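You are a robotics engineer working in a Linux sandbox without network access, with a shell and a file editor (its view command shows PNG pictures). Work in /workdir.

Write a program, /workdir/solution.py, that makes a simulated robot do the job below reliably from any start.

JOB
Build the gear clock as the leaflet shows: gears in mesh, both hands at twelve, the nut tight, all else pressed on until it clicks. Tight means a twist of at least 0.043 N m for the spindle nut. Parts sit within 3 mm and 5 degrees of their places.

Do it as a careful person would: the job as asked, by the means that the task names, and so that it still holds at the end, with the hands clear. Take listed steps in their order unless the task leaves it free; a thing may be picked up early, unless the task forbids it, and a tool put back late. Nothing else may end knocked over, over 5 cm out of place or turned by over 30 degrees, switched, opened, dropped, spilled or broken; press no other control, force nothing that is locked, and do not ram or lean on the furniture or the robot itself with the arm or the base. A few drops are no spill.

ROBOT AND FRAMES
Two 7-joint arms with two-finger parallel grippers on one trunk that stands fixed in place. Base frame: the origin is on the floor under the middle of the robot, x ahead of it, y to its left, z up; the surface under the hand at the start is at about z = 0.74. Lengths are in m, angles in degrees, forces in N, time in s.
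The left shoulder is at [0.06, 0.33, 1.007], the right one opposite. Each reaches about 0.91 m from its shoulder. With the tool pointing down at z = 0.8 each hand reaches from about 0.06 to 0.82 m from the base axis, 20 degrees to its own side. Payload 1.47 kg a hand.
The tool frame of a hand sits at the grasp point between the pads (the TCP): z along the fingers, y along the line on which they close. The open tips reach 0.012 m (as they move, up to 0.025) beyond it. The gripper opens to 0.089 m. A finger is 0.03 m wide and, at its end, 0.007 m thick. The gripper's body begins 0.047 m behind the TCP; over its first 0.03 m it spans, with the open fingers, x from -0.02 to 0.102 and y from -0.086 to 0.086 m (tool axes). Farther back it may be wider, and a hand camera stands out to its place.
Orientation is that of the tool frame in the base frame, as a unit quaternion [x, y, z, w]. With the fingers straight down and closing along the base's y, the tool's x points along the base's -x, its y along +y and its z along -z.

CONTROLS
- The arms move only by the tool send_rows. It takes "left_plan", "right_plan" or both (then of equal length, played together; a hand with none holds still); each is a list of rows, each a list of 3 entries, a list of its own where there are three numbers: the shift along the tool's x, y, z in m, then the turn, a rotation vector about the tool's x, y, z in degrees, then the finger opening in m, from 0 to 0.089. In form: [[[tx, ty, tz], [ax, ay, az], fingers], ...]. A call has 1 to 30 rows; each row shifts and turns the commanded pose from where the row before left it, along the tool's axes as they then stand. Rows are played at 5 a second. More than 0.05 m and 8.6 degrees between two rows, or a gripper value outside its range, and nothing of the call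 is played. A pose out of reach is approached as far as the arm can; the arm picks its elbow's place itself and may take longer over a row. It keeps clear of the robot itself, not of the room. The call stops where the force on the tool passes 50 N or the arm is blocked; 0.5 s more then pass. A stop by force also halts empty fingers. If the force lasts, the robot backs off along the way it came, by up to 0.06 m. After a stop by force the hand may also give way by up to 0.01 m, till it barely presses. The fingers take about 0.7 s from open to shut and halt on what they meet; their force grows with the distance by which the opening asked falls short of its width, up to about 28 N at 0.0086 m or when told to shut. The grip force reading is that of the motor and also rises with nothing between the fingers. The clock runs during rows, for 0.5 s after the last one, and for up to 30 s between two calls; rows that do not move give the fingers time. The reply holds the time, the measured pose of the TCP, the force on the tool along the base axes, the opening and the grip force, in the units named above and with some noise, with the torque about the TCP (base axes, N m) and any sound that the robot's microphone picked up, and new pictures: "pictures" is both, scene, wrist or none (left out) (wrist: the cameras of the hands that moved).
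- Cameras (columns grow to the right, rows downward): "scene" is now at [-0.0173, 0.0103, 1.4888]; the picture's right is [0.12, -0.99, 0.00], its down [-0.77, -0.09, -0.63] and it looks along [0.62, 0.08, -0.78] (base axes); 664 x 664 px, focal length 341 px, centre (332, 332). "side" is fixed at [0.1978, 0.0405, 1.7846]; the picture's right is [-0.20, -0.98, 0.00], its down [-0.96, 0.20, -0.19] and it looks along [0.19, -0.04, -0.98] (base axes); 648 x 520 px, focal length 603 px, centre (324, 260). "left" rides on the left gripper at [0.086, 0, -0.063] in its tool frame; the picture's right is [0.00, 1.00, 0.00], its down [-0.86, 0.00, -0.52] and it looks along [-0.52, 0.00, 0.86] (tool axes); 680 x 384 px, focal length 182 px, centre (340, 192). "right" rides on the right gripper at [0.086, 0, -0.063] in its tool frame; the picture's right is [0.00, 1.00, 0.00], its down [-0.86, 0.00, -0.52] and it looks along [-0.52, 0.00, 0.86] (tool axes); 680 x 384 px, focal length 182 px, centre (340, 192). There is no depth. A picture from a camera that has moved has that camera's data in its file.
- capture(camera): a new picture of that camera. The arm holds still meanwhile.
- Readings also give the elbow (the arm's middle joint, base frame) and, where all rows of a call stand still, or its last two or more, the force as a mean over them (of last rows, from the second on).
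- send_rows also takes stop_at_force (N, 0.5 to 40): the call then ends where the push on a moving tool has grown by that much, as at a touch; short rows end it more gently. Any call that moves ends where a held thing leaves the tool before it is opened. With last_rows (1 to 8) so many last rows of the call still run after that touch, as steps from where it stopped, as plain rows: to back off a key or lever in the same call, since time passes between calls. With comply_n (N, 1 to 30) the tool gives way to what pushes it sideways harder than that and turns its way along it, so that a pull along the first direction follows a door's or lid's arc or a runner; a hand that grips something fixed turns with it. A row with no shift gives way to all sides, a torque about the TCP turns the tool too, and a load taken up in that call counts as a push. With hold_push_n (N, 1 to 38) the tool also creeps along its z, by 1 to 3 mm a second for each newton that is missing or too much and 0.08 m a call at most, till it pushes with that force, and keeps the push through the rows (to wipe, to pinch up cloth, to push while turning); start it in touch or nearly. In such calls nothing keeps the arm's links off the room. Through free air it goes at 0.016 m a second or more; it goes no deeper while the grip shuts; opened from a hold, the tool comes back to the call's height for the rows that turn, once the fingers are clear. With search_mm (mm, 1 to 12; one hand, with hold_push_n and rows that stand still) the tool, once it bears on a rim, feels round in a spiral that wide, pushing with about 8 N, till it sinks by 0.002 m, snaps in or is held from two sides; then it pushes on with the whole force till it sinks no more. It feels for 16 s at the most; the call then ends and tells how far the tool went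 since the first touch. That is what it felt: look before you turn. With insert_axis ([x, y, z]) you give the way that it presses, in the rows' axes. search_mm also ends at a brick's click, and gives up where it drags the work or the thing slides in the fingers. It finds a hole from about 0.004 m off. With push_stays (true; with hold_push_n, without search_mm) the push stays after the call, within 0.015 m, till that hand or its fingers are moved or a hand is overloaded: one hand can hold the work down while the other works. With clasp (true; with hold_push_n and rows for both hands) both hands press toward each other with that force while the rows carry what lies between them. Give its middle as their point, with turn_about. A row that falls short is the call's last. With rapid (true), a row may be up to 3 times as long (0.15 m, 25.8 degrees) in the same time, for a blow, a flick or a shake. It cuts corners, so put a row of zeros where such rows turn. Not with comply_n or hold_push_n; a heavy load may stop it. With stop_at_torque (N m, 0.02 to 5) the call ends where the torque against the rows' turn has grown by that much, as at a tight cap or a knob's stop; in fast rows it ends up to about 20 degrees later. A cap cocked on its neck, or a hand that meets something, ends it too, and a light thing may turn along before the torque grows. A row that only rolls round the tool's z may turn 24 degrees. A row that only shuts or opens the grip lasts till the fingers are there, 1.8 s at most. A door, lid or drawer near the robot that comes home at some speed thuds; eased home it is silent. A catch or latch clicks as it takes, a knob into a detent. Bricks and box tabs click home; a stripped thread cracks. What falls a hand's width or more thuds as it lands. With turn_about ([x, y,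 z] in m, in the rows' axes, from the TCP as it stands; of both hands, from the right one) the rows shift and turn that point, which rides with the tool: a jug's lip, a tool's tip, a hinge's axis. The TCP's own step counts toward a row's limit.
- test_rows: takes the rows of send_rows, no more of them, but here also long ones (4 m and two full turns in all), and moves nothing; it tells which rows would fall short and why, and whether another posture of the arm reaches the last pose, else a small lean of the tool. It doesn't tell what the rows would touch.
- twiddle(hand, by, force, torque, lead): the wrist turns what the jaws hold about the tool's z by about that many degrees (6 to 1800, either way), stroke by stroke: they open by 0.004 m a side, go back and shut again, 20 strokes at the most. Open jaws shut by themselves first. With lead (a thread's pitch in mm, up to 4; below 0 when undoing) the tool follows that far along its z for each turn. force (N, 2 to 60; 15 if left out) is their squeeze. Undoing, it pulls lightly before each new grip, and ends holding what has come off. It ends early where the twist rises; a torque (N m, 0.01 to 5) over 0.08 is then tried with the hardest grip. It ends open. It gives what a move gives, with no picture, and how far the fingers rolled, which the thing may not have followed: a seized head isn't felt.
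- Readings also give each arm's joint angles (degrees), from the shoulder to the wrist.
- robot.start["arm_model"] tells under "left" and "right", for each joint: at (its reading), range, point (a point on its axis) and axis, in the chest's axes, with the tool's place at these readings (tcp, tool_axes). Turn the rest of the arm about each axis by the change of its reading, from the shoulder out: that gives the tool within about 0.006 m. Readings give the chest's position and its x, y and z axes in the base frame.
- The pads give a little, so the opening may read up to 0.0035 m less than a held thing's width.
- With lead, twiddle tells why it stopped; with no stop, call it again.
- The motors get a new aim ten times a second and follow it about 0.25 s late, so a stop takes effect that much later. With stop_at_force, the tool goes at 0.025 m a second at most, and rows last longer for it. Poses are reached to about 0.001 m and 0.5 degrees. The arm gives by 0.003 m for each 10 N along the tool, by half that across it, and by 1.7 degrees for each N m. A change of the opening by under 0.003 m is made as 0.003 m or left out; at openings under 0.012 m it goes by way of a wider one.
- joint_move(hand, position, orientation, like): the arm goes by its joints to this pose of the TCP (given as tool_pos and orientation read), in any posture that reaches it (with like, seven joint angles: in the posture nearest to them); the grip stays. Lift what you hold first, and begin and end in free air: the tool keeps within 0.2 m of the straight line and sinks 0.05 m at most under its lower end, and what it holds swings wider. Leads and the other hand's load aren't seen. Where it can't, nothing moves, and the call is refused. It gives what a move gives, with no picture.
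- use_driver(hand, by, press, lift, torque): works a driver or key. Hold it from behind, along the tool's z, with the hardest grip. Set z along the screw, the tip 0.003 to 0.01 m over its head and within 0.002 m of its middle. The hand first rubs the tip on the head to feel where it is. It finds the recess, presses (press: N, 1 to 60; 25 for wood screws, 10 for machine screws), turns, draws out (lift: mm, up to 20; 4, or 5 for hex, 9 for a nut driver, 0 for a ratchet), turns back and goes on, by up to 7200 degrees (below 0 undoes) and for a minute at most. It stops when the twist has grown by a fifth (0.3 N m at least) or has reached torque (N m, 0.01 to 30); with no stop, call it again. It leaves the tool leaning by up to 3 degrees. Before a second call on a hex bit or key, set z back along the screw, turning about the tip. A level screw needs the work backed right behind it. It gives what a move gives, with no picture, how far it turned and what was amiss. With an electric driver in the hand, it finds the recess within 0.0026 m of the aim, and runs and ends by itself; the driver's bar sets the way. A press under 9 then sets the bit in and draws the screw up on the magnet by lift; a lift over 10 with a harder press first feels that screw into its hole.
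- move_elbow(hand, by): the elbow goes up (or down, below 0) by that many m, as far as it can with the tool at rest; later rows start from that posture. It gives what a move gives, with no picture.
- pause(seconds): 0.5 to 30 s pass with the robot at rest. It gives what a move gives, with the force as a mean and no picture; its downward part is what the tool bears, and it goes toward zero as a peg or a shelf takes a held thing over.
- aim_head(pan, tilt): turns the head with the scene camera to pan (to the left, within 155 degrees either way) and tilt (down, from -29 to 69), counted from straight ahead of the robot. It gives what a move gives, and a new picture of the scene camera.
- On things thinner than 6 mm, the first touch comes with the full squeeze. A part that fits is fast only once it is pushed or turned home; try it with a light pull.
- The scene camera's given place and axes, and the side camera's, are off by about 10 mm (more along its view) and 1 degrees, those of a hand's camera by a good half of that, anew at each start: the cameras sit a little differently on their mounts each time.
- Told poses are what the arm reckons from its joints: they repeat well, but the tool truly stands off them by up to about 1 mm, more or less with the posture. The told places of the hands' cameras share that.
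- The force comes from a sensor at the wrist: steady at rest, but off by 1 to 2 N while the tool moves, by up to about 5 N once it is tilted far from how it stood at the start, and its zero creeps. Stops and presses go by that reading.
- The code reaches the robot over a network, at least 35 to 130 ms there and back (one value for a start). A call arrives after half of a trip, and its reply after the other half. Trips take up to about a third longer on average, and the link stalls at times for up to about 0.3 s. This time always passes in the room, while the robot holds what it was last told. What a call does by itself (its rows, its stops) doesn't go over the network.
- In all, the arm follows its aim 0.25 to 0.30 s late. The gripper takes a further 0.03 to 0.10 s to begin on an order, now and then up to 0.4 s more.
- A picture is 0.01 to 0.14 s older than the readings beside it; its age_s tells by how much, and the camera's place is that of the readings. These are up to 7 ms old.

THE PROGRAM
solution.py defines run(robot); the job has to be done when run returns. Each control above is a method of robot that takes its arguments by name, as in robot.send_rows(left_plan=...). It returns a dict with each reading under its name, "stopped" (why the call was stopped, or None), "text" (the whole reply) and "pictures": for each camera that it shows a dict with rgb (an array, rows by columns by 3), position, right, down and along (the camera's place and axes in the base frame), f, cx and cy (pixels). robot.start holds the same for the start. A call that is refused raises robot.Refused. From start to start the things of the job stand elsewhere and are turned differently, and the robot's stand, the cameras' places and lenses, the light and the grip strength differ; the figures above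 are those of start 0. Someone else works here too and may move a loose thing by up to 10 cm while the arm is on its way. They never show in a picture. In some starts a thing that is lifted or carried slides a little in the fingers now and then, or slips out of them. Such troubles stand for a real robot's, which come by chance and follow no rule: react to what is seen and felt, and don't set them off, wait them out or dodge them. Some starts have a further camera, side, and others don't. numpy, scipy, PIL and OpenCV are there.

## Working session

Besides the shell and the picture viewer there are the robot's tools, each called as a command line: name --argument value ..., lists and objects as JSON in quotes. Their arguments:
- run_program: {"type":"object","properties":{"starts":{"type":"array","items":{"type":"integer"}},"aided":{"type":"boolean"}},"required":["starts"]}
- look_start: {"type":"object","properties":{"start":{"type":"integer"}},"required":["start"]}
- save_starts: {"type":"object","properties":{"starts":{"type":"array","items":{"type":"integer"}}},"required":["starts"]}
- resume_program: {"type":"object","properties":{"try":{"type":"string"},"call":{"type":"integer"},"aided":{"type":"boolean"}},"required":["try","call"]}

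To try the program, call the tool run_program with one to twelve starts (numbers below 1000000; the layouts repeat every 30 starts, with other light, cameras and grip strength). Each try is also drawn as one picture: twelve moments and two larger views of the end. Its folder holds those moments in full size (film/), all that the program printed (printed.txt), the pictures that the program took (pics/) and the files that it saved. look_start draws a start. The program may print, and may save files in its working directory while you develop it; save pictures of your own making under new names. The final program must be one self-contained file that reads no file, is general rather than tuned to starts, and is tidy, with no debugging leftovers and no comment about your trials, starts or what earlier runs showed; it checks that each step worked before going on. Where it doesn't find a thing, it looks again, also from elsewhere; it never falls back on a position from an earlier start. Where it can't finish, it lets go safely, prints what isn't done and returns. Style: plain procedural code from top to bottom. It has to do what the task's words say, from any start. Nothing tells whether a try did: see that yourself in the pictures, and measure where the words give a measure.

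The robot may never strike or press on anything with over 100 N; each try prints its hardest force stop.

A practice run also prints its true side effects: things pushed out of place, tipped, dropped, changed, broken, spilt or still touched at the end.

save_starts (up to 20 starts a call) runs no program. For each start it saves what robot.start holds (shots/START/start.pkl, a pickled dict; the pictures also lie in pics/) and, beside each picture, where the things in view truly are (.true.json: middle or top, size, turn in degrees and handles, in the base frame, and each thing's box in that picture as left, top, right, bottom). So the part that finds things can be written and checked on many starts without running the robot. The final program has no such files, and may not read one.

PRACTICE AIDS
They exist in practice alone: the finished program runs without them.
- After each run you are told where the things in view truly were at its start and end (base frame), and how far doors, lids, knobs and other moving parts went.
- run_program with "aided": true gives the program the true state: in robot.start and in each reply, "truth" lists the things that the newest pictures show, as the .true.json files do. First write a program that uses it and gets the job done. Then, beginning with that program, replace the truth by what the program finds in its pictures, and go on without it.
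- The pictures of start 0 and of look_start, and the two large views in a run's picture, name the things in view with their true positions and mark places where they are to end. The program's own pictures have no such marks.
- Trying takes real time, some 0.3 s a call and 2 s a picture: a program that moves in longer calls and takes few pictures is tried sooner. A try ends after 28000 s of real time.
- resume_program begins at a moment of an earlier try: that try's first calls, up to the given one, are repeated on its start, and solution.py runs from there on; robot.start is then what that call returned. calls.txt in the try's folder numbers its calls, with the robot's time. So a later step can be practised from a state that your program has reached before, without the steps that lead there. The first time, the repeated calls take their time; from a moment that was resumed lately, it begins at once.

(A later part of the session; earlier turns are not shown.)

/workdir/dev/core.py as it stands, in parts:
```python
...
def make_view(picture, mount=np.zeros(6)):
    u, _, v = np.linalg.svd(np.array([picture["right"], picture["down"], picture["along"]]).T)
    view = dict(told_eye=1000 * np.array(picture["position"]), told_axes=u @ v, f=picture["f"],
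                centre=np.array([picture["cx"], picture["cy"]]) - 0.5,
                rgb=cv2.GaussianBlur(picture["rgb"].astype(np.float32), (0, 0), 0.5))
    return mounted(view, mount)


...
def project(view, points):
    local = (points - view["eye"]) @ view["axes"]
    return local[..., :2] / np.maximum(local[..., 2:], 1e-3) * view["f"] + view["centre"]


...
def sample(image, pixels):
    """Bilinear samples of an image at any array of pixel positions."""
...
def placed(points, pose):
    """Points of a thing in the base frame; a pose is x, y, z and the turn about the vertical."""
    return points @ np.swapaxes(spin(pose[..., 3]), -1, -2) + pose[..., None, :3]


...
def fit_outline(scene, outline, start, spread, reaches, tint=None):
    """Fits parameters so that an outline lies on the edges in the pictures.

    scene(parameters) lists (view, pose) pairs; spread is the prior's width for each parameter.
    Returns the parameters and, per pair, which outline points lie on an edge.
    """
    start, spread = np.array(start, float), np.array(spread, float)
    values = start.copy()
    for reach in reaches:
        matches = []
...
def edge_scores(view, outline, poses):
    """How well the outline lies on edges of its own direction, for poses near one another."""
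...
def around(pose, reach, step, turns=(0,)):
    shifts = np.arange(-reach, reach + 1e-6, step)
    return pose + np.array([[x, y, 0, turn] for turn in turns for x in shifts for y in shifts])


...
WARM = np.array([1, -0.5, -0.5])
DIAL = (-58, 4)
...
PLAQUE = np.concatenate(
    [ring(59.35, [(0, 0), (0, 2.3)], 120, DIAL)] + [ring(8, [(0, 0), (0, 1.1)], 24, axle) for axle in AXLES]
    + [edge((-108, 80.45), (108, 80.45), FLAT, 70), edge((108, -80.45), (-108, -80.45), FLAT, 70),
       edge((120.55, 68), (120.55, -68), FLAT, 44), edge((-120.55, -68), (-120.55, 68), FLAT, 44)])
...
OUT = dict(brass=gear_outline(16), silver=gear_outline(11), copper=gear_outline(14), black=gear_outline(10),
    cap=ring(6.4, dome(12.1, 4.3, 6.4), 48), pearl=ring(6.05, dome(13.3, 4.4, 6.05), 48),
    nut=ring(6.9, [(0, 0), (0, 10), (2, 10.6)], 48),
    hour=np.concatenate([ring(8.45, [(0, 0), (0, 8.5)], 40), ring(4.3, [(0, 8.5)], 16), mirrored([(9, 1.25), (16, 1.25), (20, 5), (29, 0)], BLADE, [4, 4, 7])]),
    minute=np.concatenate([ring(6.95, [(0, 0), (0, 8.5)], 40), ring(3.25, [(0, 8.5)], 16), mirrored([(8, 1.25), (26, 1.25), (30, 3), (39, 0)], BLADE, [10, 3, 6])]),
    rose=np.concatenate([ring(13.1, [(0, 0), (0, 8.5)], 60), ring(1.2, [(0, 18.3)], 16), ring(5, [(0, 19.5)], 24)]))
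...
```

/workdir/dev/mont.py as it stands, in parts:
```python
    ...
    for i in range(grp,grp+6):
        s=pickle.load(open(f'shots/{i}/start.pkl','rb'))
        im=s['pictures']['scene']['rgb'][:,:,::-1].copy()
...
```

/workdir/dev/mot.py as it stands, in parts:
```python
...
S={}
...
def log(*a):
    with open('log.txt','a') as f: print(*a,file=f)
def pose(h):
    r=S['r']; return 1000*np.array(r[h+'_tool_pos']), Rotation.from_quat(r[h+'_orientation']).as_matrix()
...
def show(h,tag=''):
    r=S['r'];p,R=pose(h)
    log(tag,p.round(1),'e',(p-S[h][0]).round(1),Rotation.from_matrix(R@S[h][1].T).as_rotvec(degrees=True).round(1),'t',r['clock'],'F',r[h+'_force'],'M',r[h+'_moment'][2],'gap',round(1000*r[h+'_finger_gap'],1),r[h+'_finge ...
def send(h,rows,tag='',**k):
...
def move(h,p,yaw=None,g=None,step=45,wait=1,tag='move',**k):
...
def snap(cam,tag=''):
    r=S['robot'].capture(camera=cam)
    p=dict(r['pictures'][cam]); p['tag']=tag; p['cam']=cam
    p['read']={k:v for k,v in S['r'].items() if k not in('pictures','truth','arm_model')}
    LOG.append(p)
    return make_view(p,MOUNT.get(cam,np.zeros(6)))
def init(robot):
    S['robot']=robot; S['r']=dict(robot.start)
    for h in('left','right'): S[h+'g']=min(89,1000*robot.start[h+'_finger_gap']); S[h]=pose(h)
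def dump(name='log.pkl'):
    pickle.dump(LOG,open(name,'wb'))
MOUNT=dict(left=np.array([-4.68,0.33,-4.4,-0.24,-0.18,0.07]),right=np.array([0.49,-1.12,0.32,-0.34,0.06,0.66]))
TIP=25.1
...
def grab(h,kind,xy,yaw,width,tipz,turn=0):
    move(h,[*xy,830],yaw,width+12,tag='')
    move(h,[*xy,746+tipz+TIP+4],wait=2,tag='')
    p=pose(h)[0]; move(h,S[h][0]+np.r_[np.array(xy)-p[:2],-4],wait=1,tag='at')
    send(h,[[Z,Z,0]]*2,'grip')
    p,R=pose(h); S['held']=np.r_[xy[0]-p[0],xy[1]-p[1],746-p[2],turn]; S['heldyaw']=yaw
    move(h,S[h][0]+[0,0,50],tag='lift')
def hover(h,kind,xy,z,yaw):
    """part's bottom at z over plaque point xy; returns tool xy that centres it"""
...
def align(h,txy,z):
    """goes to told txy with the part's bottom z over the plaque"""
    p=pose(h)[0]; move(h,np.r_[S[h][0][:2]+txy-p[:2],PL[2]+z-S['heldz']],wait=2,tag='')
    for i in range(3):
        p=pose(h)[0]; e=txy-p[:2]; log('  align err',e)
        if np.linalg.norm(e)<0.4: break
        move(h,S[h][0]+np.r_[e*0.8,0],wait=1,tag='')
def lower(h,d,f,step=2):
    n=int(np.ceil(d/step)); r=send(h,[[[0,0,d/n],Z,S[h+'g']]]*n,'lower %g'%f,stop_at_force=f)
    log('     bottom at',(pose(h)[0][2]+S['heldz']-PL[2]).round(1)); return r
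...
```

resume_program --try "006_start0" --call 190

```text
start 0: the program ran to its end; ended at 328 s after 38 calls; force stops 0; side effects: none; picture: runs/008_start0/film.png
truly, at the start (base frame, m): clock plaque middle [0.419, 0.086, 0.764], turned 174.0 degrees; brass gear middle [0.368, 0.277, 0.752], turned 22.0 degrees; silver gear middle [0.366, 0.357, 0.752], turned -13.0 degrees; copper gear middle [0.448, 0.359, 0.752], turned 8.0 degrees; black gear middle [0.45, 0.277, 0.752], turned -20.0 degrees; red axle cap middle [0.35, 0.427, 0.752], turned -90.0 degrees; red axle cap middle [0.396, 0.427, 0.752], turned -90.0 degrees; red axle cap middle [0.442, 0.427, 0.752], turned -90.0 degrees; red axle cap middle [0.488, 0.427, 0.752], turned -90.0 degrees; hour pearl middle [0.366, -0.136, 0.753], turned -97.0 degrees; hour pearl middle [0.36, -0.188, 0.753], turned -97.0 degrees; hour pearl middle [0.354, -0.239, 0.753], turned -97.0 degrees; hour pearl middle [0.348, -0.291, 0.753], turned -97.0 degrees; cream rose stud middle [0.413, -0.196, 0.756], turned -97.0 degrees; pink rose stud middle [0.4, -0.311, 0.756], turned -97.0 degrees; brown rose stud middle [0.42, -0.138, 0.756], turned -97.0 degrees
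truly, at the end (base frame, m): clock plaque middle [0.419, 0.087, 0.764], turned 174.0 degrees; brass gear middle [0.374, 0.053, 0.766], turned 24.0 degrees; silver gear middle [0.337, 0.071, 0.766], turned -23.0 degrees; copper gear middle [0.344, 0.108, 0.766], turned 22.0 degrees; black gear middle [0.38, 0.117, 0.766], turned -52.0 degrees; red axle cap middle [0.374, 0.053, 0.779], turned -83.0 degrees; red axle cap middle [0.337, 0.071, 0.779], turned -83.0 degrees; red axle cap middle [0.344, 0.108, 0.779], turned -83.0 degrees; red axle cap middle [0.379, 0.117, 0.779], turned -84.0 degrees; hour pearl middle [0.383, -0.161, 0.753], turned -96.0 degrees; hour pearl middle [0.472, 0.03, 0.768], turned -90.0 degrees; hour pearl middle [0.354, -0.239, 0.753], turned -97.0 degrees; hour pearl middle [0.348, -0.291, 0.753], turned -97.0 degrees; cream rose stud middle [0.413, -0.196, 0.756], turned -97.0 degrees; pink rose stud middle [0.4, -0.311, 0.756], turned -97.0 degrees; brown rose stud middle [0.42, -0.138, 0.756], turned -97.0 degrees
```

```bash
cd /workdir; cat runs/008_start0/log.txt | sed 's/stopped in row.*li \?/STOP /' | cut -c1-260
```

```text
start [477.4  76.  795.2] e [0. 0. 0.] [0. 0. 0.] t 272.1 F [0.2, -0.1, 0.8] M 0.01 gap 16.8 28.5 stopped in row 12 (right hand): the force on the tool changed by as much as was asked; the commanded pose now  
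narrow [477.3  76.6 802.7] e [-0.1  0.6 -0.5] [0. 0. 0.] t 275.6 F [0.3, 0.2, -0.2] M 0.01 gap 8.0 0.1  
lower 3 [477.6  76.6 797.9] e [0. 0. 0.] [0. 0. 0.] t 277.7 F [0.6, 0.1, 0.2] M 0.01 gap 8.0 0.1 stopped in row 8 (right hand): the force on the tool changed by as much as was asked; the commanded pose now l 
     bottom at 13.7
lower 8 [477.8  76.9 797.9] e [0. 0. 0.] [0. 0. 0.] t 279.4 F [0.2, 0.0, 0.6] M 0.01 gap 8.0 0.1 stopped in row 5 (right hand): the force on the tool changed by as much as was asked; the commanded pose now l 
     bottom at 13.7
lower 12 [477.7  77.  797.8] e [0. 0. 0.] [0. 0. 0.] t 281.7 F [0.0, 0.0, 1.3] M 0.01 gap 8.0 0.1 stopped in row 9 (right hand): the force on the tool changed by as much as was asked; the commanded pose now l 
     bottom at 13.6
lower 16 [478.   76.8 797.8] e [0. 0. 0.] [ 0.   0.3 -0.1] t 284.6 F [-0.4, -0.1, 1.6] M 0.01 gap 8.0 0.1 stopped in row 11 (right hand): the force on the tool changed by as much as was asked; the commanded pose now  
     bottom at 13.6
lower 20 [477.5  76.7 796.8] e [0. 0. 0.] [-0.1  0.4 -0.1] t 288.0 F [-0.9, -1.0, 2.4] M 0.0 gap 8.0 0.0 stopped in row 14 (right hand): the force on the tool changed by as much as was asked; the commanded pose now  {'heard': 'snap'}
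     bottom at 12.6
at [ 478.7 -201.7  773.1] e [-1.  -0.1 -0.5] [ 0.   0.1 -0.2] t 297.2 F [-0.1, 0.1, -0.1] M 0.02 gap 26.9 0.1  
grip [ 478.7 -201.7  773.2] e [-1.  -0.1 -0.4] [ 0.   0.1 -0.2] t 298.4 F [-0.1, 0.1, 0.1] M 0.01 gap 14.0 27.8  
lift [ 479.  -202.   823.1] e [-0.7 -0.4 -0.5] [ 0.1  0.2 -0.2] t 299.6 F [0.2, 0.3, -0.4] M 0.0 gap 14.0 28.2  
hover [477.7  77.3 822. ] e [-0.2 -0.  -0.3] [ 0.   0.5 -0.2] t 304.1 F [0.4, -0.1, -0.4] M 0.01 gap 14.0 28.0  
minute plaque [420.11  86.65 758.89 174.18] 300 held shift [ 0.52  0.22 -0.  ] yaw -95.4 -96.0 0.8 corr [0.03 0.53]
  align err [-0.57  0.53]
  align err [ 0.73 -0.37]
  align err [-0.47  0.53]
lower 3 [477.7  78.2 815.5] e [0. 0. 0.] [-0.1  0.4 -0.2] t 309.9 F [0.0, 0.0, 0.0] M 0.02 gap 14.0 27.7 stopped in row 4 (right hand): the force on the tool changed by as much as was asked; the commanded pose now l 
     bottom at 29.4
lower 6 [477.7  78.1 815.2] e [0. 0. 0.] [-0.1  0.4 -0.2] t 311.3 F [0.1, -0.1, 0.0] M 0.02 gap 14.0 28.0 stopped in row 4 (right hand): the force on the tool changed by as much as was asked; the commanded pose now l 
     bottom at 29.1
lower 6 [477.8  78.3 815.3] e [0. 0. 0.] [-0.1  0.4 -0.2] t 312.7 F [0.1, 0.4, -0.2] M 0.02 gap 14.0 27.8 stopped in row 4 (right hand): the force on the tool changed by as much as was asked; the commanded pose now l 
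     bottom at 29.2
narrow [478.2  78.2 813.2] e [ 0.4 -0.1  0. ] [-0.1  0.4 -0.2] t 316.2 F [-0.1, 0.1, -0.1] M 0.01 gap 8.0 0.1  
lower 3 [477.9  78.5 807.4] e [0. 0. 0.] [-0.1  0.4 -0.2] t 318.8 F [0.0, -0.2, 0.6] M 0.01 gap 8.0 0.1 stopped in row 10 (right hand): the force on the tool changed by as much as was asked; the commanded pose now  
     bottom at 23.4
lower 8 [478.4  78.9 807.4] e [0. 0. 0.] [ 0.1  0.2 -0.2] t 320.9 F [0.3, 0.2, 0.9] M 0.01 gap 8.0 0.1 stopped in row 7 (right hand): the force on the tool changed by as much as was asked; the commanded pose now l 
     bottom at 23.4
lower 12 [478.3  78.7 807.4] e [0. 0. 0.] [ 0.1  0.2 -0.2] t 323.4 F [0.1, -0.3, 1.2] M 0.01 gap 8.0 0.1 stopped in row 10 (right hand): the force on the tool changed by as much as was asked; the commanded pose now  
     bottom at 23.4
lower 16 [477.9  78.5 806.7] e [0. 0. 0.] [ 0.3  0.3 -0. ] t 326.5 F [0.0, 0.2, 0.0] M 0.01 gap 8.0 0.0 stopped in row 12 (right hand): the force on the tool changed by as much as was asked; the commanded pose now  {'heard': 'snap'}
     bottom at 22.7
```

```bash
cd /workdir; tail -2 runs/008_start0/calls.txt; cat > dev/e5.py <<'EOF'
def run(robot):
    global PL
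    init(robot); h='right'; S[h+'g']=8
    PL=np.array([420.12,86.71,759.1,174.15])
    send(h,[[Z,Z,24]]*2); move(h,S[h][0]+[0,0,20],tag='')
    grab(h,'nut',[475.2,-256.1],-20,14,2); t=hover(h,'nut',DIAL,36,-20); align(h,t,32); lower(h,14,3,1)
    z0=pose(h)[0][2]
    for i in range(4):
        r=robot.twiddle(hand=h,by=[1800,360,360,360][i],force=15,torque=0.06,lead=0.8); S['r']=r
        show(h,'twiddle'); log(r['text'][-400:]); log('   bottom',pose(h)[0][2]-z0+27.8, r['right_joint angles'])
        snap(h,'tw')
        if r['stopped']: break
    dump()
EOF
cat dev/core.py dev/mot.py dev/e5.py > solution.py
```

```text
227 327.6 s send_rows
228 327.6 s capture
```

resume_program --try "008_start0" --call 228

```text
start 0: the program ran to its end; ended at 496 s after 22 calls; force stops 0; side effects: clock nut is still touched; picture: runs/009_start0/film.png
truly, at the start (base frame, m): clock plaque middle [0.419, 0.086, 0.764], turned 174.0 degrees; brass gear middle [0.368, 0.277, 0.752], turned 22.0 degrees; silver gear middle [0.366, 0.357, 0.752], turned -13.0 degrees; copper gear middle [0.448, 0.359, 0.752], turned 8.0 degrees; black gear middle [0.45, 0.277, 0.752], turned -20.0 degrees; red axle cap middle [0.35, 0.427, 0.752], turned -90.0 degrees; red axle cap middle [0.396, 0.427, 0.752], turned -90.0 degrees; red axle cap middle [0.442, 0.427, 0.752], turned -90.0 degrees; red axle cap middle [0.488, 0.427, 0.752], turned -90.0 degrees; hour pearl middle [0.366, -0.136, 0.753], turned -97.0 degrees; hour pearl middle [0.36, -0.188, 0.753], turned -97.0 degrees; hour pearl middle [0.354, -0.239, 0.753], turned -97.0 degrees; hour pearl middle [0.348, -0.291, 0.753], turned -97.0 degrees; cream rose stud middle [0.413, -0.196, 0.756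], turned -97.0 degrees; pink rose stud middle [0.4, -0.311, 0.756], turned -97.0 degrees; brown rose stud middle [0.42, -0.138, 0.756], turned -97.0 degrees
truly, at the end (base frame, m): clock plaque middle [0.419, 0.086, 0.764], turned 174.0 degrees; brass gear middle [0.373, 0.053, 0.766], turned 24.0 degrees; silver gear middle [0.336, 0.071, 0.766], turned -23.0 degrees; copper gear middle [0.343, 0.108, 0.766], turned 22.0 degrees; black gear middle [0.379, 0.117, 0.766], turned -53.0 degrees; red axle cap middle [0.373, 0.053, 0.779], turned -84.0 degrees; red axle cap middle [0.336, 0.071, 0.779], turned -83.0 degrees; red axle cap middle [0.343, 0.108, 0.779], turned -83.0 degrees; red axle cap middle [0.379, 0.117, 0.779], turned -85.0 degrees; hour pearl middle [0.383, -0.161, 0.753], turned -96.0 degrees; hour pearl middle [0.471, 0.029, 0.768], turned -90.0 degrees; hour pearl middle [0.354, -0.239, 0.753], turned -97.0 degrees; hour pearl middle [0.348, -0.291, 0.753], turned -97.0 degrees; cream rose stud middle [0.413, -0.196, 0.756], turned -97.0 degrees; pink rose stud middle [0.4, -0.311, 0.756], turned -97.0 degrees; brown rose stud middle [0.42, -0.138, 0.756], turned -97.0 degrees
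```

```bash
cd /workdir; cat runs/009_start0/log.txt | sed 's/stopped in row.*li \?/STOP /' | cut -c1-260; tail -3 runs/009_start0/calls.txt
```

```text
at [ 476.  -255.9  773. ] e [-0.2 -0.1 -0.1] [-0.  -0.2 -0.1] t 335.2 F [-0.1, 0.4, 0.3] M 0.01 gap 26.9 0.0  
grip [ 475.9 -255.9  773. ] e [-0.3 -0.1 -0.1] [-0.  -0.2 -0.1] t 336.4 F [0.2, 0.7, 0.2] M 0.01 gap 13.6 28.7  
lift [ 476.  -255.9  822.9] e [-0.2 -0.1 -0.2] [ 0.1 -0.1 -0.1] t 337.7 F [0.0, 0.6, -0.5] M 0.01 gap 13.6 28.1  
hover [478.1  77.5 822.1] e [-0.   0.5  0. ] [ 0.1 -0.1 -0. ] t 341.5 F [0.0, 0.3, -0.2] M 0.01 gap 13.6 27.7  
nut plaque [419.67  86.5  759.18 174.22] 233 held shift [-0.02  0.97  0.  ] yaw -0.0 0.0 0.69 corr [-0.74 -1.54]
  align err [0.06 0.76]
  align err [ 0.06 -0.44]
  align err [ 0.06 -0.34]
lower 3 [477.6  75.6 813.6] e [0. 0. 0.] [-0.  -0.1 -0. ] t 346.6 F [0.3, -0.4, 0.1] M 0.01 gap 13.6 27.7 stopped in row 6 (right hand): the force on the tool changed by as much as was asked; the commanded pose now l 
     bottom at 27.4
twiddle [476.1  74.3 814.2] e [-1.5 -1.3  0.6] [-0.1 -0.5 59.4] t 408.0 F [0.1, 0.3, -0.2] M 0.01 gap 21.7 0.0  {'fingers rolled': 1200.0, 'strokes': 7}
0.3, -0.2]
right_mean force: [0.38, 0.29, -0.27]
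right_moment: [-0.07, 0.01, 0.01]
right_finger_gap: 0.0217
right_finger_force: 0.0
right_joint angles: [65.2, 33.4, -24.4, 100.6, 17.3, 49.2, 173.7]
right_elbow: [0.164, -0.1559, 1.2251]
chest position: [-0.0001, 0.0, 1.0069]
chest axes: [[1.0, 0.0, 0.0], [0.0, 1.0, 0.0], [0.0, 0.0, 1.0]]
head pan, tilt: [6.9, 51.2]
fingers rolled: 1200.0
strokes: 7
   bottom 28.400000000000023 [65.2, 33.4, -24.4, 100.6, 17.3, 49.2, 173.7]
twiddle [476.1  74.8 814.2] e [-1.5 -0.8  0.6] [ 0.4 -0.4 59.4] t 434.2 F [0.2, 0.3, -0.3] M 0.02 gap 21.7 0.1  {'fingers rolled': 360.0, 'strokes': 3}
 0.3, -0.3]
right_mean force: [0.51, 0.42, -0.53]
right_moment: [-0.07, 0.02, 0.02]
right_finger_gap: 0.0217
right_finger_force: 0.1
right_joint angles: [62.9, 32.9, -21.7, 100.6, 15.8, 48.9, 174.5]
right_elbow: [0.1691, -0.161, 1.2271]
chest position: [-0.0001, 0.0, 1.0069]
chest axes: [[1.0, 0.0, 0.0], [0.0, 1.0, 0.0], [0.0, 0.0, 1.0]]
head pan, tilt: [6.9, 51.2]
fingers rolled: 360.0
strokes: 3
   bottom 28.400000000000023 [62.9, 32.9, -21.7, 100.6, 15.8, 48.9, 174.5]
twiddle [476.5  74.2 815. ] e [-1.1 -1.4  1.4] [ 0.1 -0.8 59.6] t 460.9 F [0.1, 0.3, -0.5] M 0.02 gap 21.7 0.1  {'fingers rolled': 360.0, 'strokes': 3}
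.1, 0.3, -0.5]
right_mean force: [0.07, 0.38, -0.29]
right_moment: [-0.05, 0.0, 0.02]
right_finger_gap: 0.0217
right_finger_force: 0.1
right_joint angles: [61.8, 32.5, -20.4, 100.9, 14.5, 48.5, 175.2]
right_elbow: [0.17, -0.163, 1.2278]
chest position: [-0.0001, 0.0, 1.0069]
chest axes: [[1.0, 0.0, 0.0], [0.0, 1.0, 0.0], [0.0, 0.0, 1.0]]
head pan, tilt: [6.9, 51.2]
fingers rolled: 360.0
strokes: 3
   bottom 29.199999999999978 [61.8, 32.5, -20.4, 100.9, 14.5, 48.5, 175.2]
twiddle [476.6  74.7 819.6] e [-1.  -0.9  6. ] [   0.8    1.1 -121.9] t 495.5 F [0.0, 0.0, 0.5] M 0.02 gap 0.0 22.6 the grip shut on nothing {'fingers rolled': 232.0, 'strokes': 3}
 [0.35, 0.71, 1.82]
right_moment: [-0.06, 0.0, 0.02]
right_finger_gap: 0.0
right_finger_force: 22.6
right_joint angles: [32.1, 30.9, 13.5, 101.1, -8.3, 48.0, 11.2]
right_elbow: [0.2181, -0.2161, 1.2321]
chest position: [-0.0001, 0.0, 1.0069]
chest axes: [[1.0, 0.0, 0.0], [0.0, 1.0, 0.0], [0.0, 0.0, 1.0]]
head pan, tilt: [6.9, 51.2]
fingers rolled: 232.0
strokes: 3
stopped: the grip shut on nothing
   bottom 33.8 [32.1, 30.9, 13.5, 101.1, -8.3, 48.0, 11.2]
248 460.9 s capture
249 495.5 s twiddle
250 495.6 s capture
```

```bash
cd /workdir; cat > dev/e5.py <<'EOF'
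def run(robot):
    global PL
    init(robot); h='right'; S[h+'g']=22
    PL=np.array([419.67,86.5,759.1,174.2])
    r=send(h,[[Z,Z,24]]+[[Z,[0,0,-20],24]]*12)
    show(h,'back')
    move(h,[477.6,75.6,759.1+22.2+2+TIP],-20,wait=2)
    snap(h,'x')
    for s in range(5):
        r=send(h,[[Z,Z,0]]*2,'grip')
        for i in range(12):
            r=send(h,[[Z,[0,0,5],0]]*2+[[Z,Z,0]]*2)
            log(s,i,r['right_moment'],r.get('right_mean force'),r.get('heard'),r['right_finger_gap'],r['stopped'],r['right_tool_pos'])
        send(h,[[Z,Z,24]]+[[Z,[0,0,-20],24]]*6)
        snap(h,'x')
    dump()
EOF
cat dev/core.py dev/mot.py dev/e5.py > solution.py
```

```text
(no output)
```

resume_program --try "009_start0" --call 247

```text
start 0: the program ran to its end; ended at 573 s after 78 calls; force stops 0; side effects: none; picture: runs/010_start0/film.png
truly, at the start (base frame, m): clock plaque middle [0.419, 0.086, 0.764], turned 174.0 degrees; brass gear middle [0.368, 0.277, 0.752], turned 22.0 degrees; silver gear middle [0.366, 0.357, 0.752], turned -13.0 degrees; copper gear middle [0.448, 0.359, 0.752], turned 8.0 degrees; black gear middle [0.45, 0.277, 0.752], turned -20.0 degrees; red axle cap middle [0.35, 0.427, 0.752], turned -90.0 degrees; red axle cap middle [0.396, 0.427, 0.752], turned -90.0 degrees; red axle cap middle [0.442, 0.427, 0.752], turned -90.0 degrees; red axle cap middle [0.488, 0.427, 0.752], turned -90.0 degrees; hour pearl middle [0.366, -0.136, 0.753], turned -97.0 degrees; hour pearl middle [0.36, -0.188, 0.753], turned -97.0 degrees; hour pearl middle [0.354, -0.239, 0.753], turned -97.0 degrees; hour pearl middle [0.348, -0.291, 0.753], turned -97.0 degrees; cream rose stud middle [0.413, -0.196, 0.756], turned -97.0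 degrees; pink rose stud middle [0.4, -0.311, 0.756], turned -97.0 degrees; brown rose stud middle [0.42, -0.138, 0.756], turned -97.0 degrees
truly, at the end (base frame, m): clock plaque middle [0.421, 0.086, 0.764], turned 174.0 degrees; brass gear middle [0.375, 0.052, 0.766], turned 24.0 degrees; silver gear middle [0.339, 0.071, 0.766], turned -23.0 degrees; copper gear middle [0.345, 0.108, 0.766], turned 22.0 degrees; black gear middle [0.381, 0.116, 0.766], turned -53.0 degrees; red axle cap middle [0.375, 0.052, 0.779], turned -84.0 degrees; red axle cap middle [0.338, 0.071, 0.779], turned -83.0 degrees; red axle cap middle [0.345, 0.108, 0.779], turned -83.0 degrees; red axle cap middle [0.381, 0.117, 0.779], turned -85.0 degrees; hour pearl middle [0.383, -0.161, 0.753], turned -96.0 degrees; hour pearl middle [0.473, 0.029, 0.768], turned -90.0 degrees; hour pearl middle [0.354, -0.239, 0.753], turned -97.0 degrees; hour pearl middle [0.348, -0.291, 0.753], turned -97.0 degrees; cream rose stud middle [0.413, -0.196, 0.756], turned -97.0 degrees; pink rose stud middle [0.4, -0.311, 0.756], turned -97.0 degrees; brown rose stud middle [0.42, -0.138, 0.756], turned -97.0 degrees
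```

```bash
cd /workdir; cat runs/010_start0/log.txt | sed 's/stopped in row.*li \?/STOP /' | cut -c1-260; tail -3 runs/010_start0/calls.txt
```

```text
back [476.2  74.2 814.9] e [-0.2 -0.3  0.1] [0.1 0.2 0.2] t 464.1 F [0.2, 0.4, 0.3] M 0.04 gap 24.5 0.1  
move [478.4  75.3 807.7] e [ 0.8 -0.3 -0.7] [ 0.3  0.2 -0.1] t 466.9 F [0.2, 0.5, -0.2] M 0.03 gap 24.5 0.1  
grip [477.9  74.4 807.3] e [ 0.3 -1.2 -1.1] [ 0.2  0.2 -0.1] t 468.2 F [-1.0, -2.2, -0.1] M 0.04 gap 13.6 27.1  
0 0 [-0.08, 0.01, 0.02] [-0.23, -2.12, -0.23] None 0.0136 None [0.4779, 0.0742, 0.8073]
0 1 [-0.1, 0.01, 0.02] [0.27, -0.11, -0.15] None 0.0136 None [0.4779, 0.0746, 0.8073]
0 2 [-0.12, -0.02, 0.03] [-0.05, 0.45, -0.12] None 0.0136 None [0.4777, 0.0743, 0.8075]
0 3 [-0.11, 0.02, 0.03] [-0.21, 0.38, -0.21] None 0.0136 None [0.4779, 0.0754, 0.8083]
0 4 [-0.1, -0.01, 0.02] [-0.19, 0.42, -0.14] None 0.0136 None [0.4778, 0.0754, 0.8083]
0 5 [-0.1, 0.03, 0.03] [-0.92, 0.54, -0.37] None 0.0136 None [0.4778, 0.0755, 0.8082]
0 6 [-0.04, 0.06, 0.03] [-0.65, 0.82, -0.18] None 0.0136 None [0.4779, 0.0753, 0.8081]
0 7 [-0.08, 0.02, 0.03] [-0.21, 0.86, -0.02] None 0.0136 None [0.4776, 0.0751, 0.8085]
0 8 [-0.08, 0.04, 0.03] [-1.34, 0.59, -0.45] None 0.0136 None [0.4779, 0.0754, 0.8082]
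0 9 [-0.08, 0.03, 0.02] [-0.71, 0.65, -0.19] None 0.0136 None [0.4779, 0.0753, 0.8084]
0 10 [-0.1, 0.0, 0.01] [-0.03, 0.99, 0.09] None 0.0136 None [0.4778, 0.0754, 0.8079]
0 11 [-0.09, -0.04, 0.03] [-0.11, 1.01, -0.23] None 0.0136 None [0.4776, 0.0754, 0.8082]
grip [478.2  75.7 808.6] e [0.6 0.1 0.2] [ 0.   0.  -0.1] t 491.4 F [1.2, 2.9, 0.0] M 0.03 gap 14.0 27.7  
1 0 [-0.09, 0.03, 0.02] [1.17, 3.38, -0.1] None 0.014 None [0.4783, 0.0757, 0.8085]
1 1 [-0.06, -0.04, 0.02] [0.64, 3.46, -0.27] None 0.014 None [0.4784, 0.0755, 0.8085]
1 2 [-0.08, 0.06, 0.01] [0.73, 3.27, -0.1] None 0.014 None [0.4784, 0.0754, 0.8085]
1 3 [-0.1, 0.03, 0.01] [1.44, 2.72, -0.01] None 0.014 None [0.4782, 0.0749, 0.8086]
1 4 [-0.08, 0.05, 0.02] [0.23, 0.79, -0.18] None 0.014 None [0.4783, 0.0749, 0.8086]
1 5 [-0.09, -0.01, 0.01] [2.17, 1.69, -0.13] None 0.014 None [0.4784, 0.0749, 0.8085]
1 6 [-0.09, 0.04, 0.02] [2.71, 2.01, -0.16] None 0.014 None [0.4784, 0.0749, 0.8085]
1 7 [-0.1, 0.01, 0.03] [2.69, 2.0, -0.19] None 0.014 None [0.4785, 0.0748, 0.8086]
1 8 [-0.11, 0.05, 0.02] [2.88, 2.03, -0.14] None 0.014 None [0.4785, 0.0747, 0.8086]
1 9 [-0.08, 0.03, 0.01] [2.85, 1.79, -0.15] None 0.014 None [0.4785, 0.0746, 0.8086]
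1 10 [-0.08, -0.03, 0.02] [2.82, 1.32, -0.07] None 0.014 None [0.4785, 0.0744, 0.8086]
1 11 [-0.18, -0.02, 0.01] [0.84, -1.79, 0.6] None 0.0136 None [0.4784, 0.0745, 0.8086]
grip [478.   74.9 807.8] e [ 0.4 -0.7 -0.6] [0.1 0.3 0.2] t 512.0 F [0.4, -0.6, 0.2] M 0.07 gap 13.6 27.9  
2 0 [-0.12, 0.05, 0.07] [0.35, 0.33, -0.12] None 0.0136 None [0.4781, 0.0749, 0.8078]
2 1 [-0.11, 0.05, 0.12] [0.24, 0.74, -0.16] None 0.0136 None [0.4781, 0.0749, 0.8078]
2 2 [-0.11, 0.08, 0.09] [0.02, 0.98, -0.08] None 0.014 None [0.478, 0.0751, 0.8079]
2 3 [-0.07, 0.06, -0.02] [0.5, 0.58, -0.12] None 0.014 None [0.4783, 0.0749, 0.8079]
2 4 [-0.1, -0.04, 0.01] [1.23, 0.38, -0.09] None 0.0136 None [0.4782, 0.0749, 0.8078]
2 5 [-0.09, 0.03, 0.1] [0.71, 0.9, -0.14] None 0.0136 None [0.4782, 0.0751, 0.8078]
2 6 [-0.12, 0.06, 0.07] [0.36, 0.81, 0.12] None 0.014 None [0.4784, 0.075, 0.8078]
2 7 [-0.12, -0.01, 0.06] [2.59, 1.06, -0.24] None 0.014 None [0.4783, 0.0745, 0.8079]
2 8 [-0.12, -0.01, 0.03] [2.74, 0.78, -0.14] None 0.0136 None [0.4784, 0.0747, 0.8079]
2 9 [-0.13, 0.03, 0.07] [2.64, -0.08, -0.01] None 0.014 None [0.4785, 0.0747, 0.8078]
2 10 [-0.08, -0.02, 0.09] [2.6, -0.14, -0.04] None 0.0136 None [0.4785, 0.0747, 0.8076]
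2 11 [-0.13, 0.02, 0.11] [1.35, -1.11, 0.09] None 0.014 None [0.4784, 0.0745, 0.8076]
grip [477.6  75.2 807.8] e [ 0.  -0.4 -0.6] [0.2 0.1 0.1] t 532.7 F [-0.2, -0.3, -0.3] M 0.01 gap 13.6 28.0  
3 0 [-0.1, 0.06, 0.08] [0.18, 0.33, -0.26] None 0.014 None [0.478, 0.0751, 0.8078]
3 1 [-0.1, 0.03, 0.11] [0.26, 0.59, -0.17] None 0.0136 None [0.4781, 0.0751, 0.8078]
3 2 [-0.13, 0.03, 0.09] [0.39, 0.71, 0.12] None 0.014 None [0.4778, 0.0755, 0.8078]
3 3 [-0.15, 0.05, 0.01] [0.44, 1.26, -0.16] None 0.014 None [0.478, 0.0754, 0.8078]
3 4 [-0.15, 0.02, -0.03] [0.16, 0.75, 0.06] None 0.0136 None [0.4784, 0.075, 0.8076]
3 5 [-0.07, 0.04, 0.1] [0.38, 0.72, -0.13] None 0.0136 None [0.4784, 0.0752, 0.8076]
3 6 [-0.1, 0.02, 0.12] [2.84, 1.37, -0.15] None 0.014 None [0.4785, 0.0749, 0.8077]
3 7 [-0.16, 0.07, 0.03] [0.84, -1.24, 0.47] None 0.014 None [0.4785, 0.0746, 0.8076]
3 8 [-0.07, 0.01, 0.03] [2.99, 0.61, -0.19] None 0.0136 None [0.4786, 0.075, 0.8077]
3 9 [-0.09, -0.02, 0.07] [2.88, 0.42, -0.22] None 0.014 None [0.4785, 0.0747, 0.8077]
3 10 [-0.16, 0.05, 0.12] [1.67, -1.2, 0.03] None 0.0136 None [0.4785, 0.0747, 0.8077]
3 11 [-0.14, 0.03, 0.05] [3.1, -0.55, -0.22] None 0.014 None [0.4787, 0.0748, 0.8078]
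grip [477.7  74.8 808.2] e [ 0.1 -0.8 -0.2] [-0.1  0.1 -0.1] t 553.3 F [0.4, 1.1, 0.1] M 0.0 gap 13.6 28.0  
4 0 [-0.13, 0.04, 0.06] [0.5, 0.62, -0.14] None 0.014 None [0.478, 0.0748, 0.8082]
4 1 [-0.05, 0.04, 0.12] [0.33, 0.71, -0.08] None 0.0136 None [0.478, 0.0748, 0.8082]
4 2 [-0.11, 0.05, 0.09] [0.31, 0.87, -0.22] None 0.014 None [0.478, 0.0749, 0.8082]
4 3 [-0.07, 0.04, 0.01] [0.32, 0.79, -0.15] None 0.014 None [0.4782, 0.0749, 0.8082]
4 4 [-0.11, 0.08, -0.01] [0.42, 0.01, -0.01] None 0.0136 None [0.4783, 0.0749, 0.8082]
4 5 [-0.17, 0.01, 0.1] [0.42, 0.56, -0.07] None 0.0136 None [0.4784, 0.075, 0.8082]
4 6 [-0.09, 0.03, 0.11] [0.41, 0.51, -0.07] None 0.014 None [0.4785, 0.0749, 0.8082]
4 7 [-0.1, -0.02, 0.03] [2.29, 1.18, -0.12] None 0.014 None [0.4785, 0.0748, 0.8082]
4 8 [-0.08, -0.02, 0.01] [2.7, 0.59, -0.16] None 0.0136 None [0.4784, 0.0746, 0.8082]
4 9 [-0.09, 0.01, 0.05] [3.16, 0.93, -0.15] None 0.014 None [0.4785, 0.0746, 0.8082]
4 10 [-0.14, 0.08, 0.09] [1.29, -1.6, 0.54] None 0.0136 None [0.4785, 0.0746, 0.8082]
4 11 [-0.17, -0.02, 0.1] [1.77, -1.46, 0.05] None 0.014 None [0.4787, 0.0748, 0.8083]
323 570.6 s send_rows
324 572.9 s send_rows
325 573.0 s capture
```

```bash
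cd /workdir; python3 -c "
import pickle,cv2,numpy as np
L=pickle.load(open('runs/008_start0/log.pkl','rb'))[-2:]+pickle.load(open('runs/010_start0/log.pkl','rb'))
ims=[cv2.resize(p['rgb'][150:290,270:410,::-1],None,fx=3.5,fy=3.5,interpolation=cv2.INTER_CUBIC) for p in L]
cv2.imwrite('dev/a.png',np.vstack([np.hstack(ims[:4]),np.hstack(ims[4:8])]))
"; cat > dev/t3.py <<'EOF'
import sys; sys.path.insert(0,'dev')
exec(open('dev/core.py').read()); exec(open('dev/mot.py').read())
L=pickle.load(open('runs/008_start0/log.pkl','rb'))+pickle.load(open('runs/010_start0/log.pkl','rb'))
for p in L:
    v=make_view(p,MOUNT['right'])
    pl,on=fit_outline(lambda x:[(v,x)],PLAQUE,[420,86.5,759.1,174.2],[3,3,.3,1],[4,3,2,1.5,1.5],WARM)
    out=[]
    for k,z in (('hour',4),('minute',13.2)):
        c=placed(np.array([[*DIAL,z]]),pl)[0]
        poses=around(np.r_[c,pl[3]+90],0,1,np.arange(-20,20.1,.5))
        s=edge_scores(v,OUT[k][56:],poses); out.append((k,poses[s.argmax(),3]-pl[3]-90,s.max().round(2)))
    print(p['tag'],pl,on.sum(),out)
EOF
python3 dev/t3.py
```

```text
hour [420.52  86.69 758.92 174.18] 270 [('hour', np.float64(-2.0000000000000284), np.float64(0.38)), ('minute', np.float64(8.999999999999972), np.float64(0.42))]
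hour [420.27  86.73 758.98 174.18] 306 [('hour', np.float64(-0.4999999999999716), np.float64(0.53)), ('minute', np.float64(10.500000000000028), np.float64(0.4))]
hover minute [420.1   86.65 758.9  174.18] 300 [('hour', np.float64(17.50000000000003), np.float64(0.47)), ('minute', np.float64(-17.49999999999997), np.float64(0.31))]
minute [420.43  86.71 759.02 174.14] 288 [('hour', np.float64(-4.5), np.float64(0.21)), ('minute', np.float64(5.0), np.float64(0.41))]
minute [420.15  86.54 758.95 174.16] 315 [('hour', np.float64(2.842170943040401e-14), np.float64(0.41)), ('minute', np.float64(5.500000000000028), np.float64(0.62))]
x [418.06  85.94 758.74 173.82] 220 [('hour', np.float64(1.4999999999999716), np.float64(0.61)), ('minute', np.float64(7.999999999999972), np.float64(0.55))]
x [420.68  87.38 758.22 174.65] 228 [('hour', np.float64(1.0000000000000284), np.float64(0.63)), ('minute', np.float64(8.000000000000028), np.float64(0.52))]
x [420.35  85.59 758.75 173.88] 221 [('hour', np.float64(1.4999999999999716), np.float64(0.56)), ('minute', np.float64(8.499999999999972), np.float64(0.46))]
x [420.24  85.59 758.96 174.1 ] 225 [('hour', np.float64(1.0), np.float64(0.59)), ('minute', np.float64(8.5), np.float64(0.51))]
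x [420.28  85.69 758.41 173.84] 222 [('hour', np.float64(0.5), np.float64(0.58)), ('minute', np.float64(8.5), np.float64(0.51))]
x [420.46  85.99 759.25 173.86] 224 [('hour', np.float64(1.5000000000000284), np.float64(0.61)), ('minute', np.float64(8.500000000000028), np.float64(0.44))]
```

View /workdir/dev/a.png

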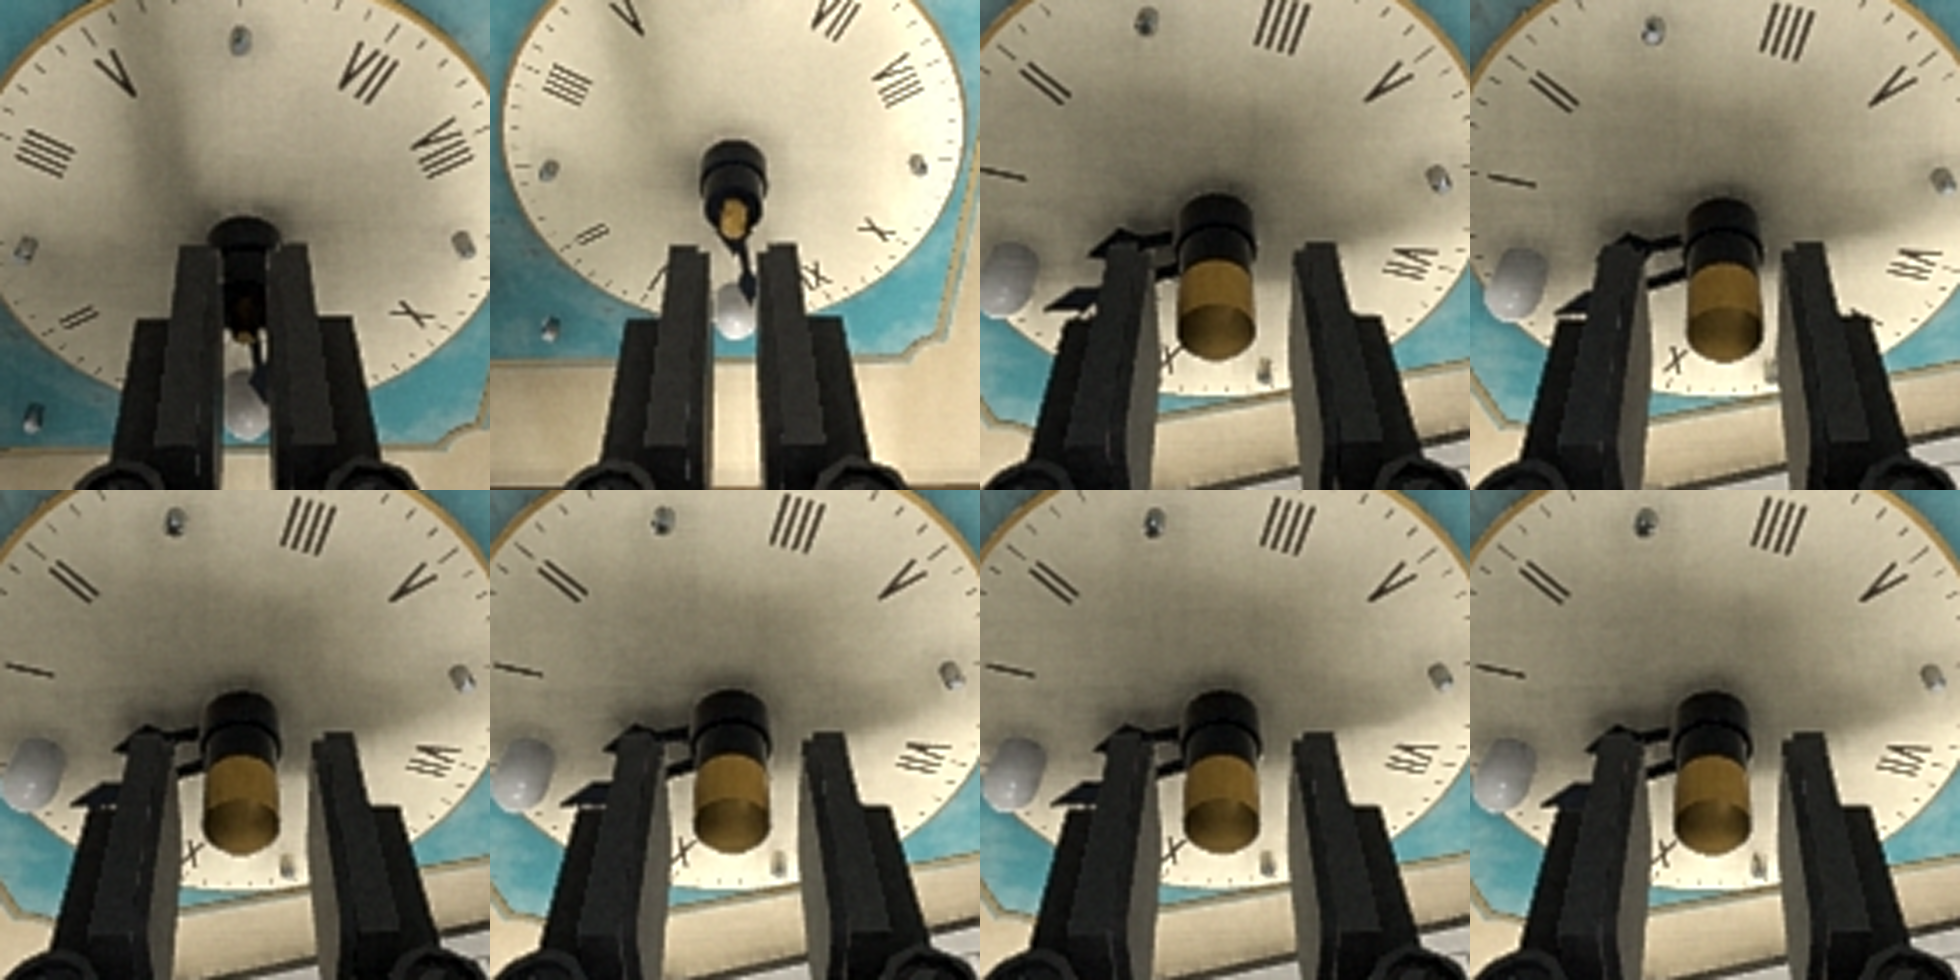

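```bash
cd /workdir; ls runs/010_start0/pics | tail -4; cat runs/010_start0/pics/$(ls runs/010_start0/pics | grep json | tail -1); cat > dev/t4.py <<'EOF'
import sys; sys.path.insert(0,'dev')
exec(open('dev/core.py').read())
import pickle
ims=[]
for i in range(30):
    s=pickle.load(open(f'shots/{i}/start.pkl','rb'))
    v=make_view(s['pictures']['scene'])
    xs,ys=np.meshgrid(np.arange(950,100,-3.5),np.arange(700,-700,-3.5),indexing='ij')
    im=sample(v['rgb'],project(v,np.stack([xs,ys,xs*0+745],-1))).astype('u1')[:,:,::-1].copy()
    for sy in (330,-330): cv2.circle(im,(int((700-sy)/3.5),int((950-60)/3.5)),200,(0,0,255))
    cv2.putText(im,str(i),(5,20),0,.7,(0,0,255),2); ims.append(im)
cv2.imwrite('dev/a.png',np.vstack([np.hstack(ims[i:i+5]) for i in range(0,30,5)]))
EOF
python3 dev/t4.py
```

```text
359_right.json
359_right.png
375_right.json
375_right.png
{"position": [0.3965, 0.1053, 0.8719], "right": [0.341, 0.9401, 0.0018], "down": [0.8041, -0.2926, 0.5175], "along": [0.487, -0.1751, -0.8557], "f": 181.9, "cx": 340.0, "cy": 192.0, "age_s": 0.067}
```

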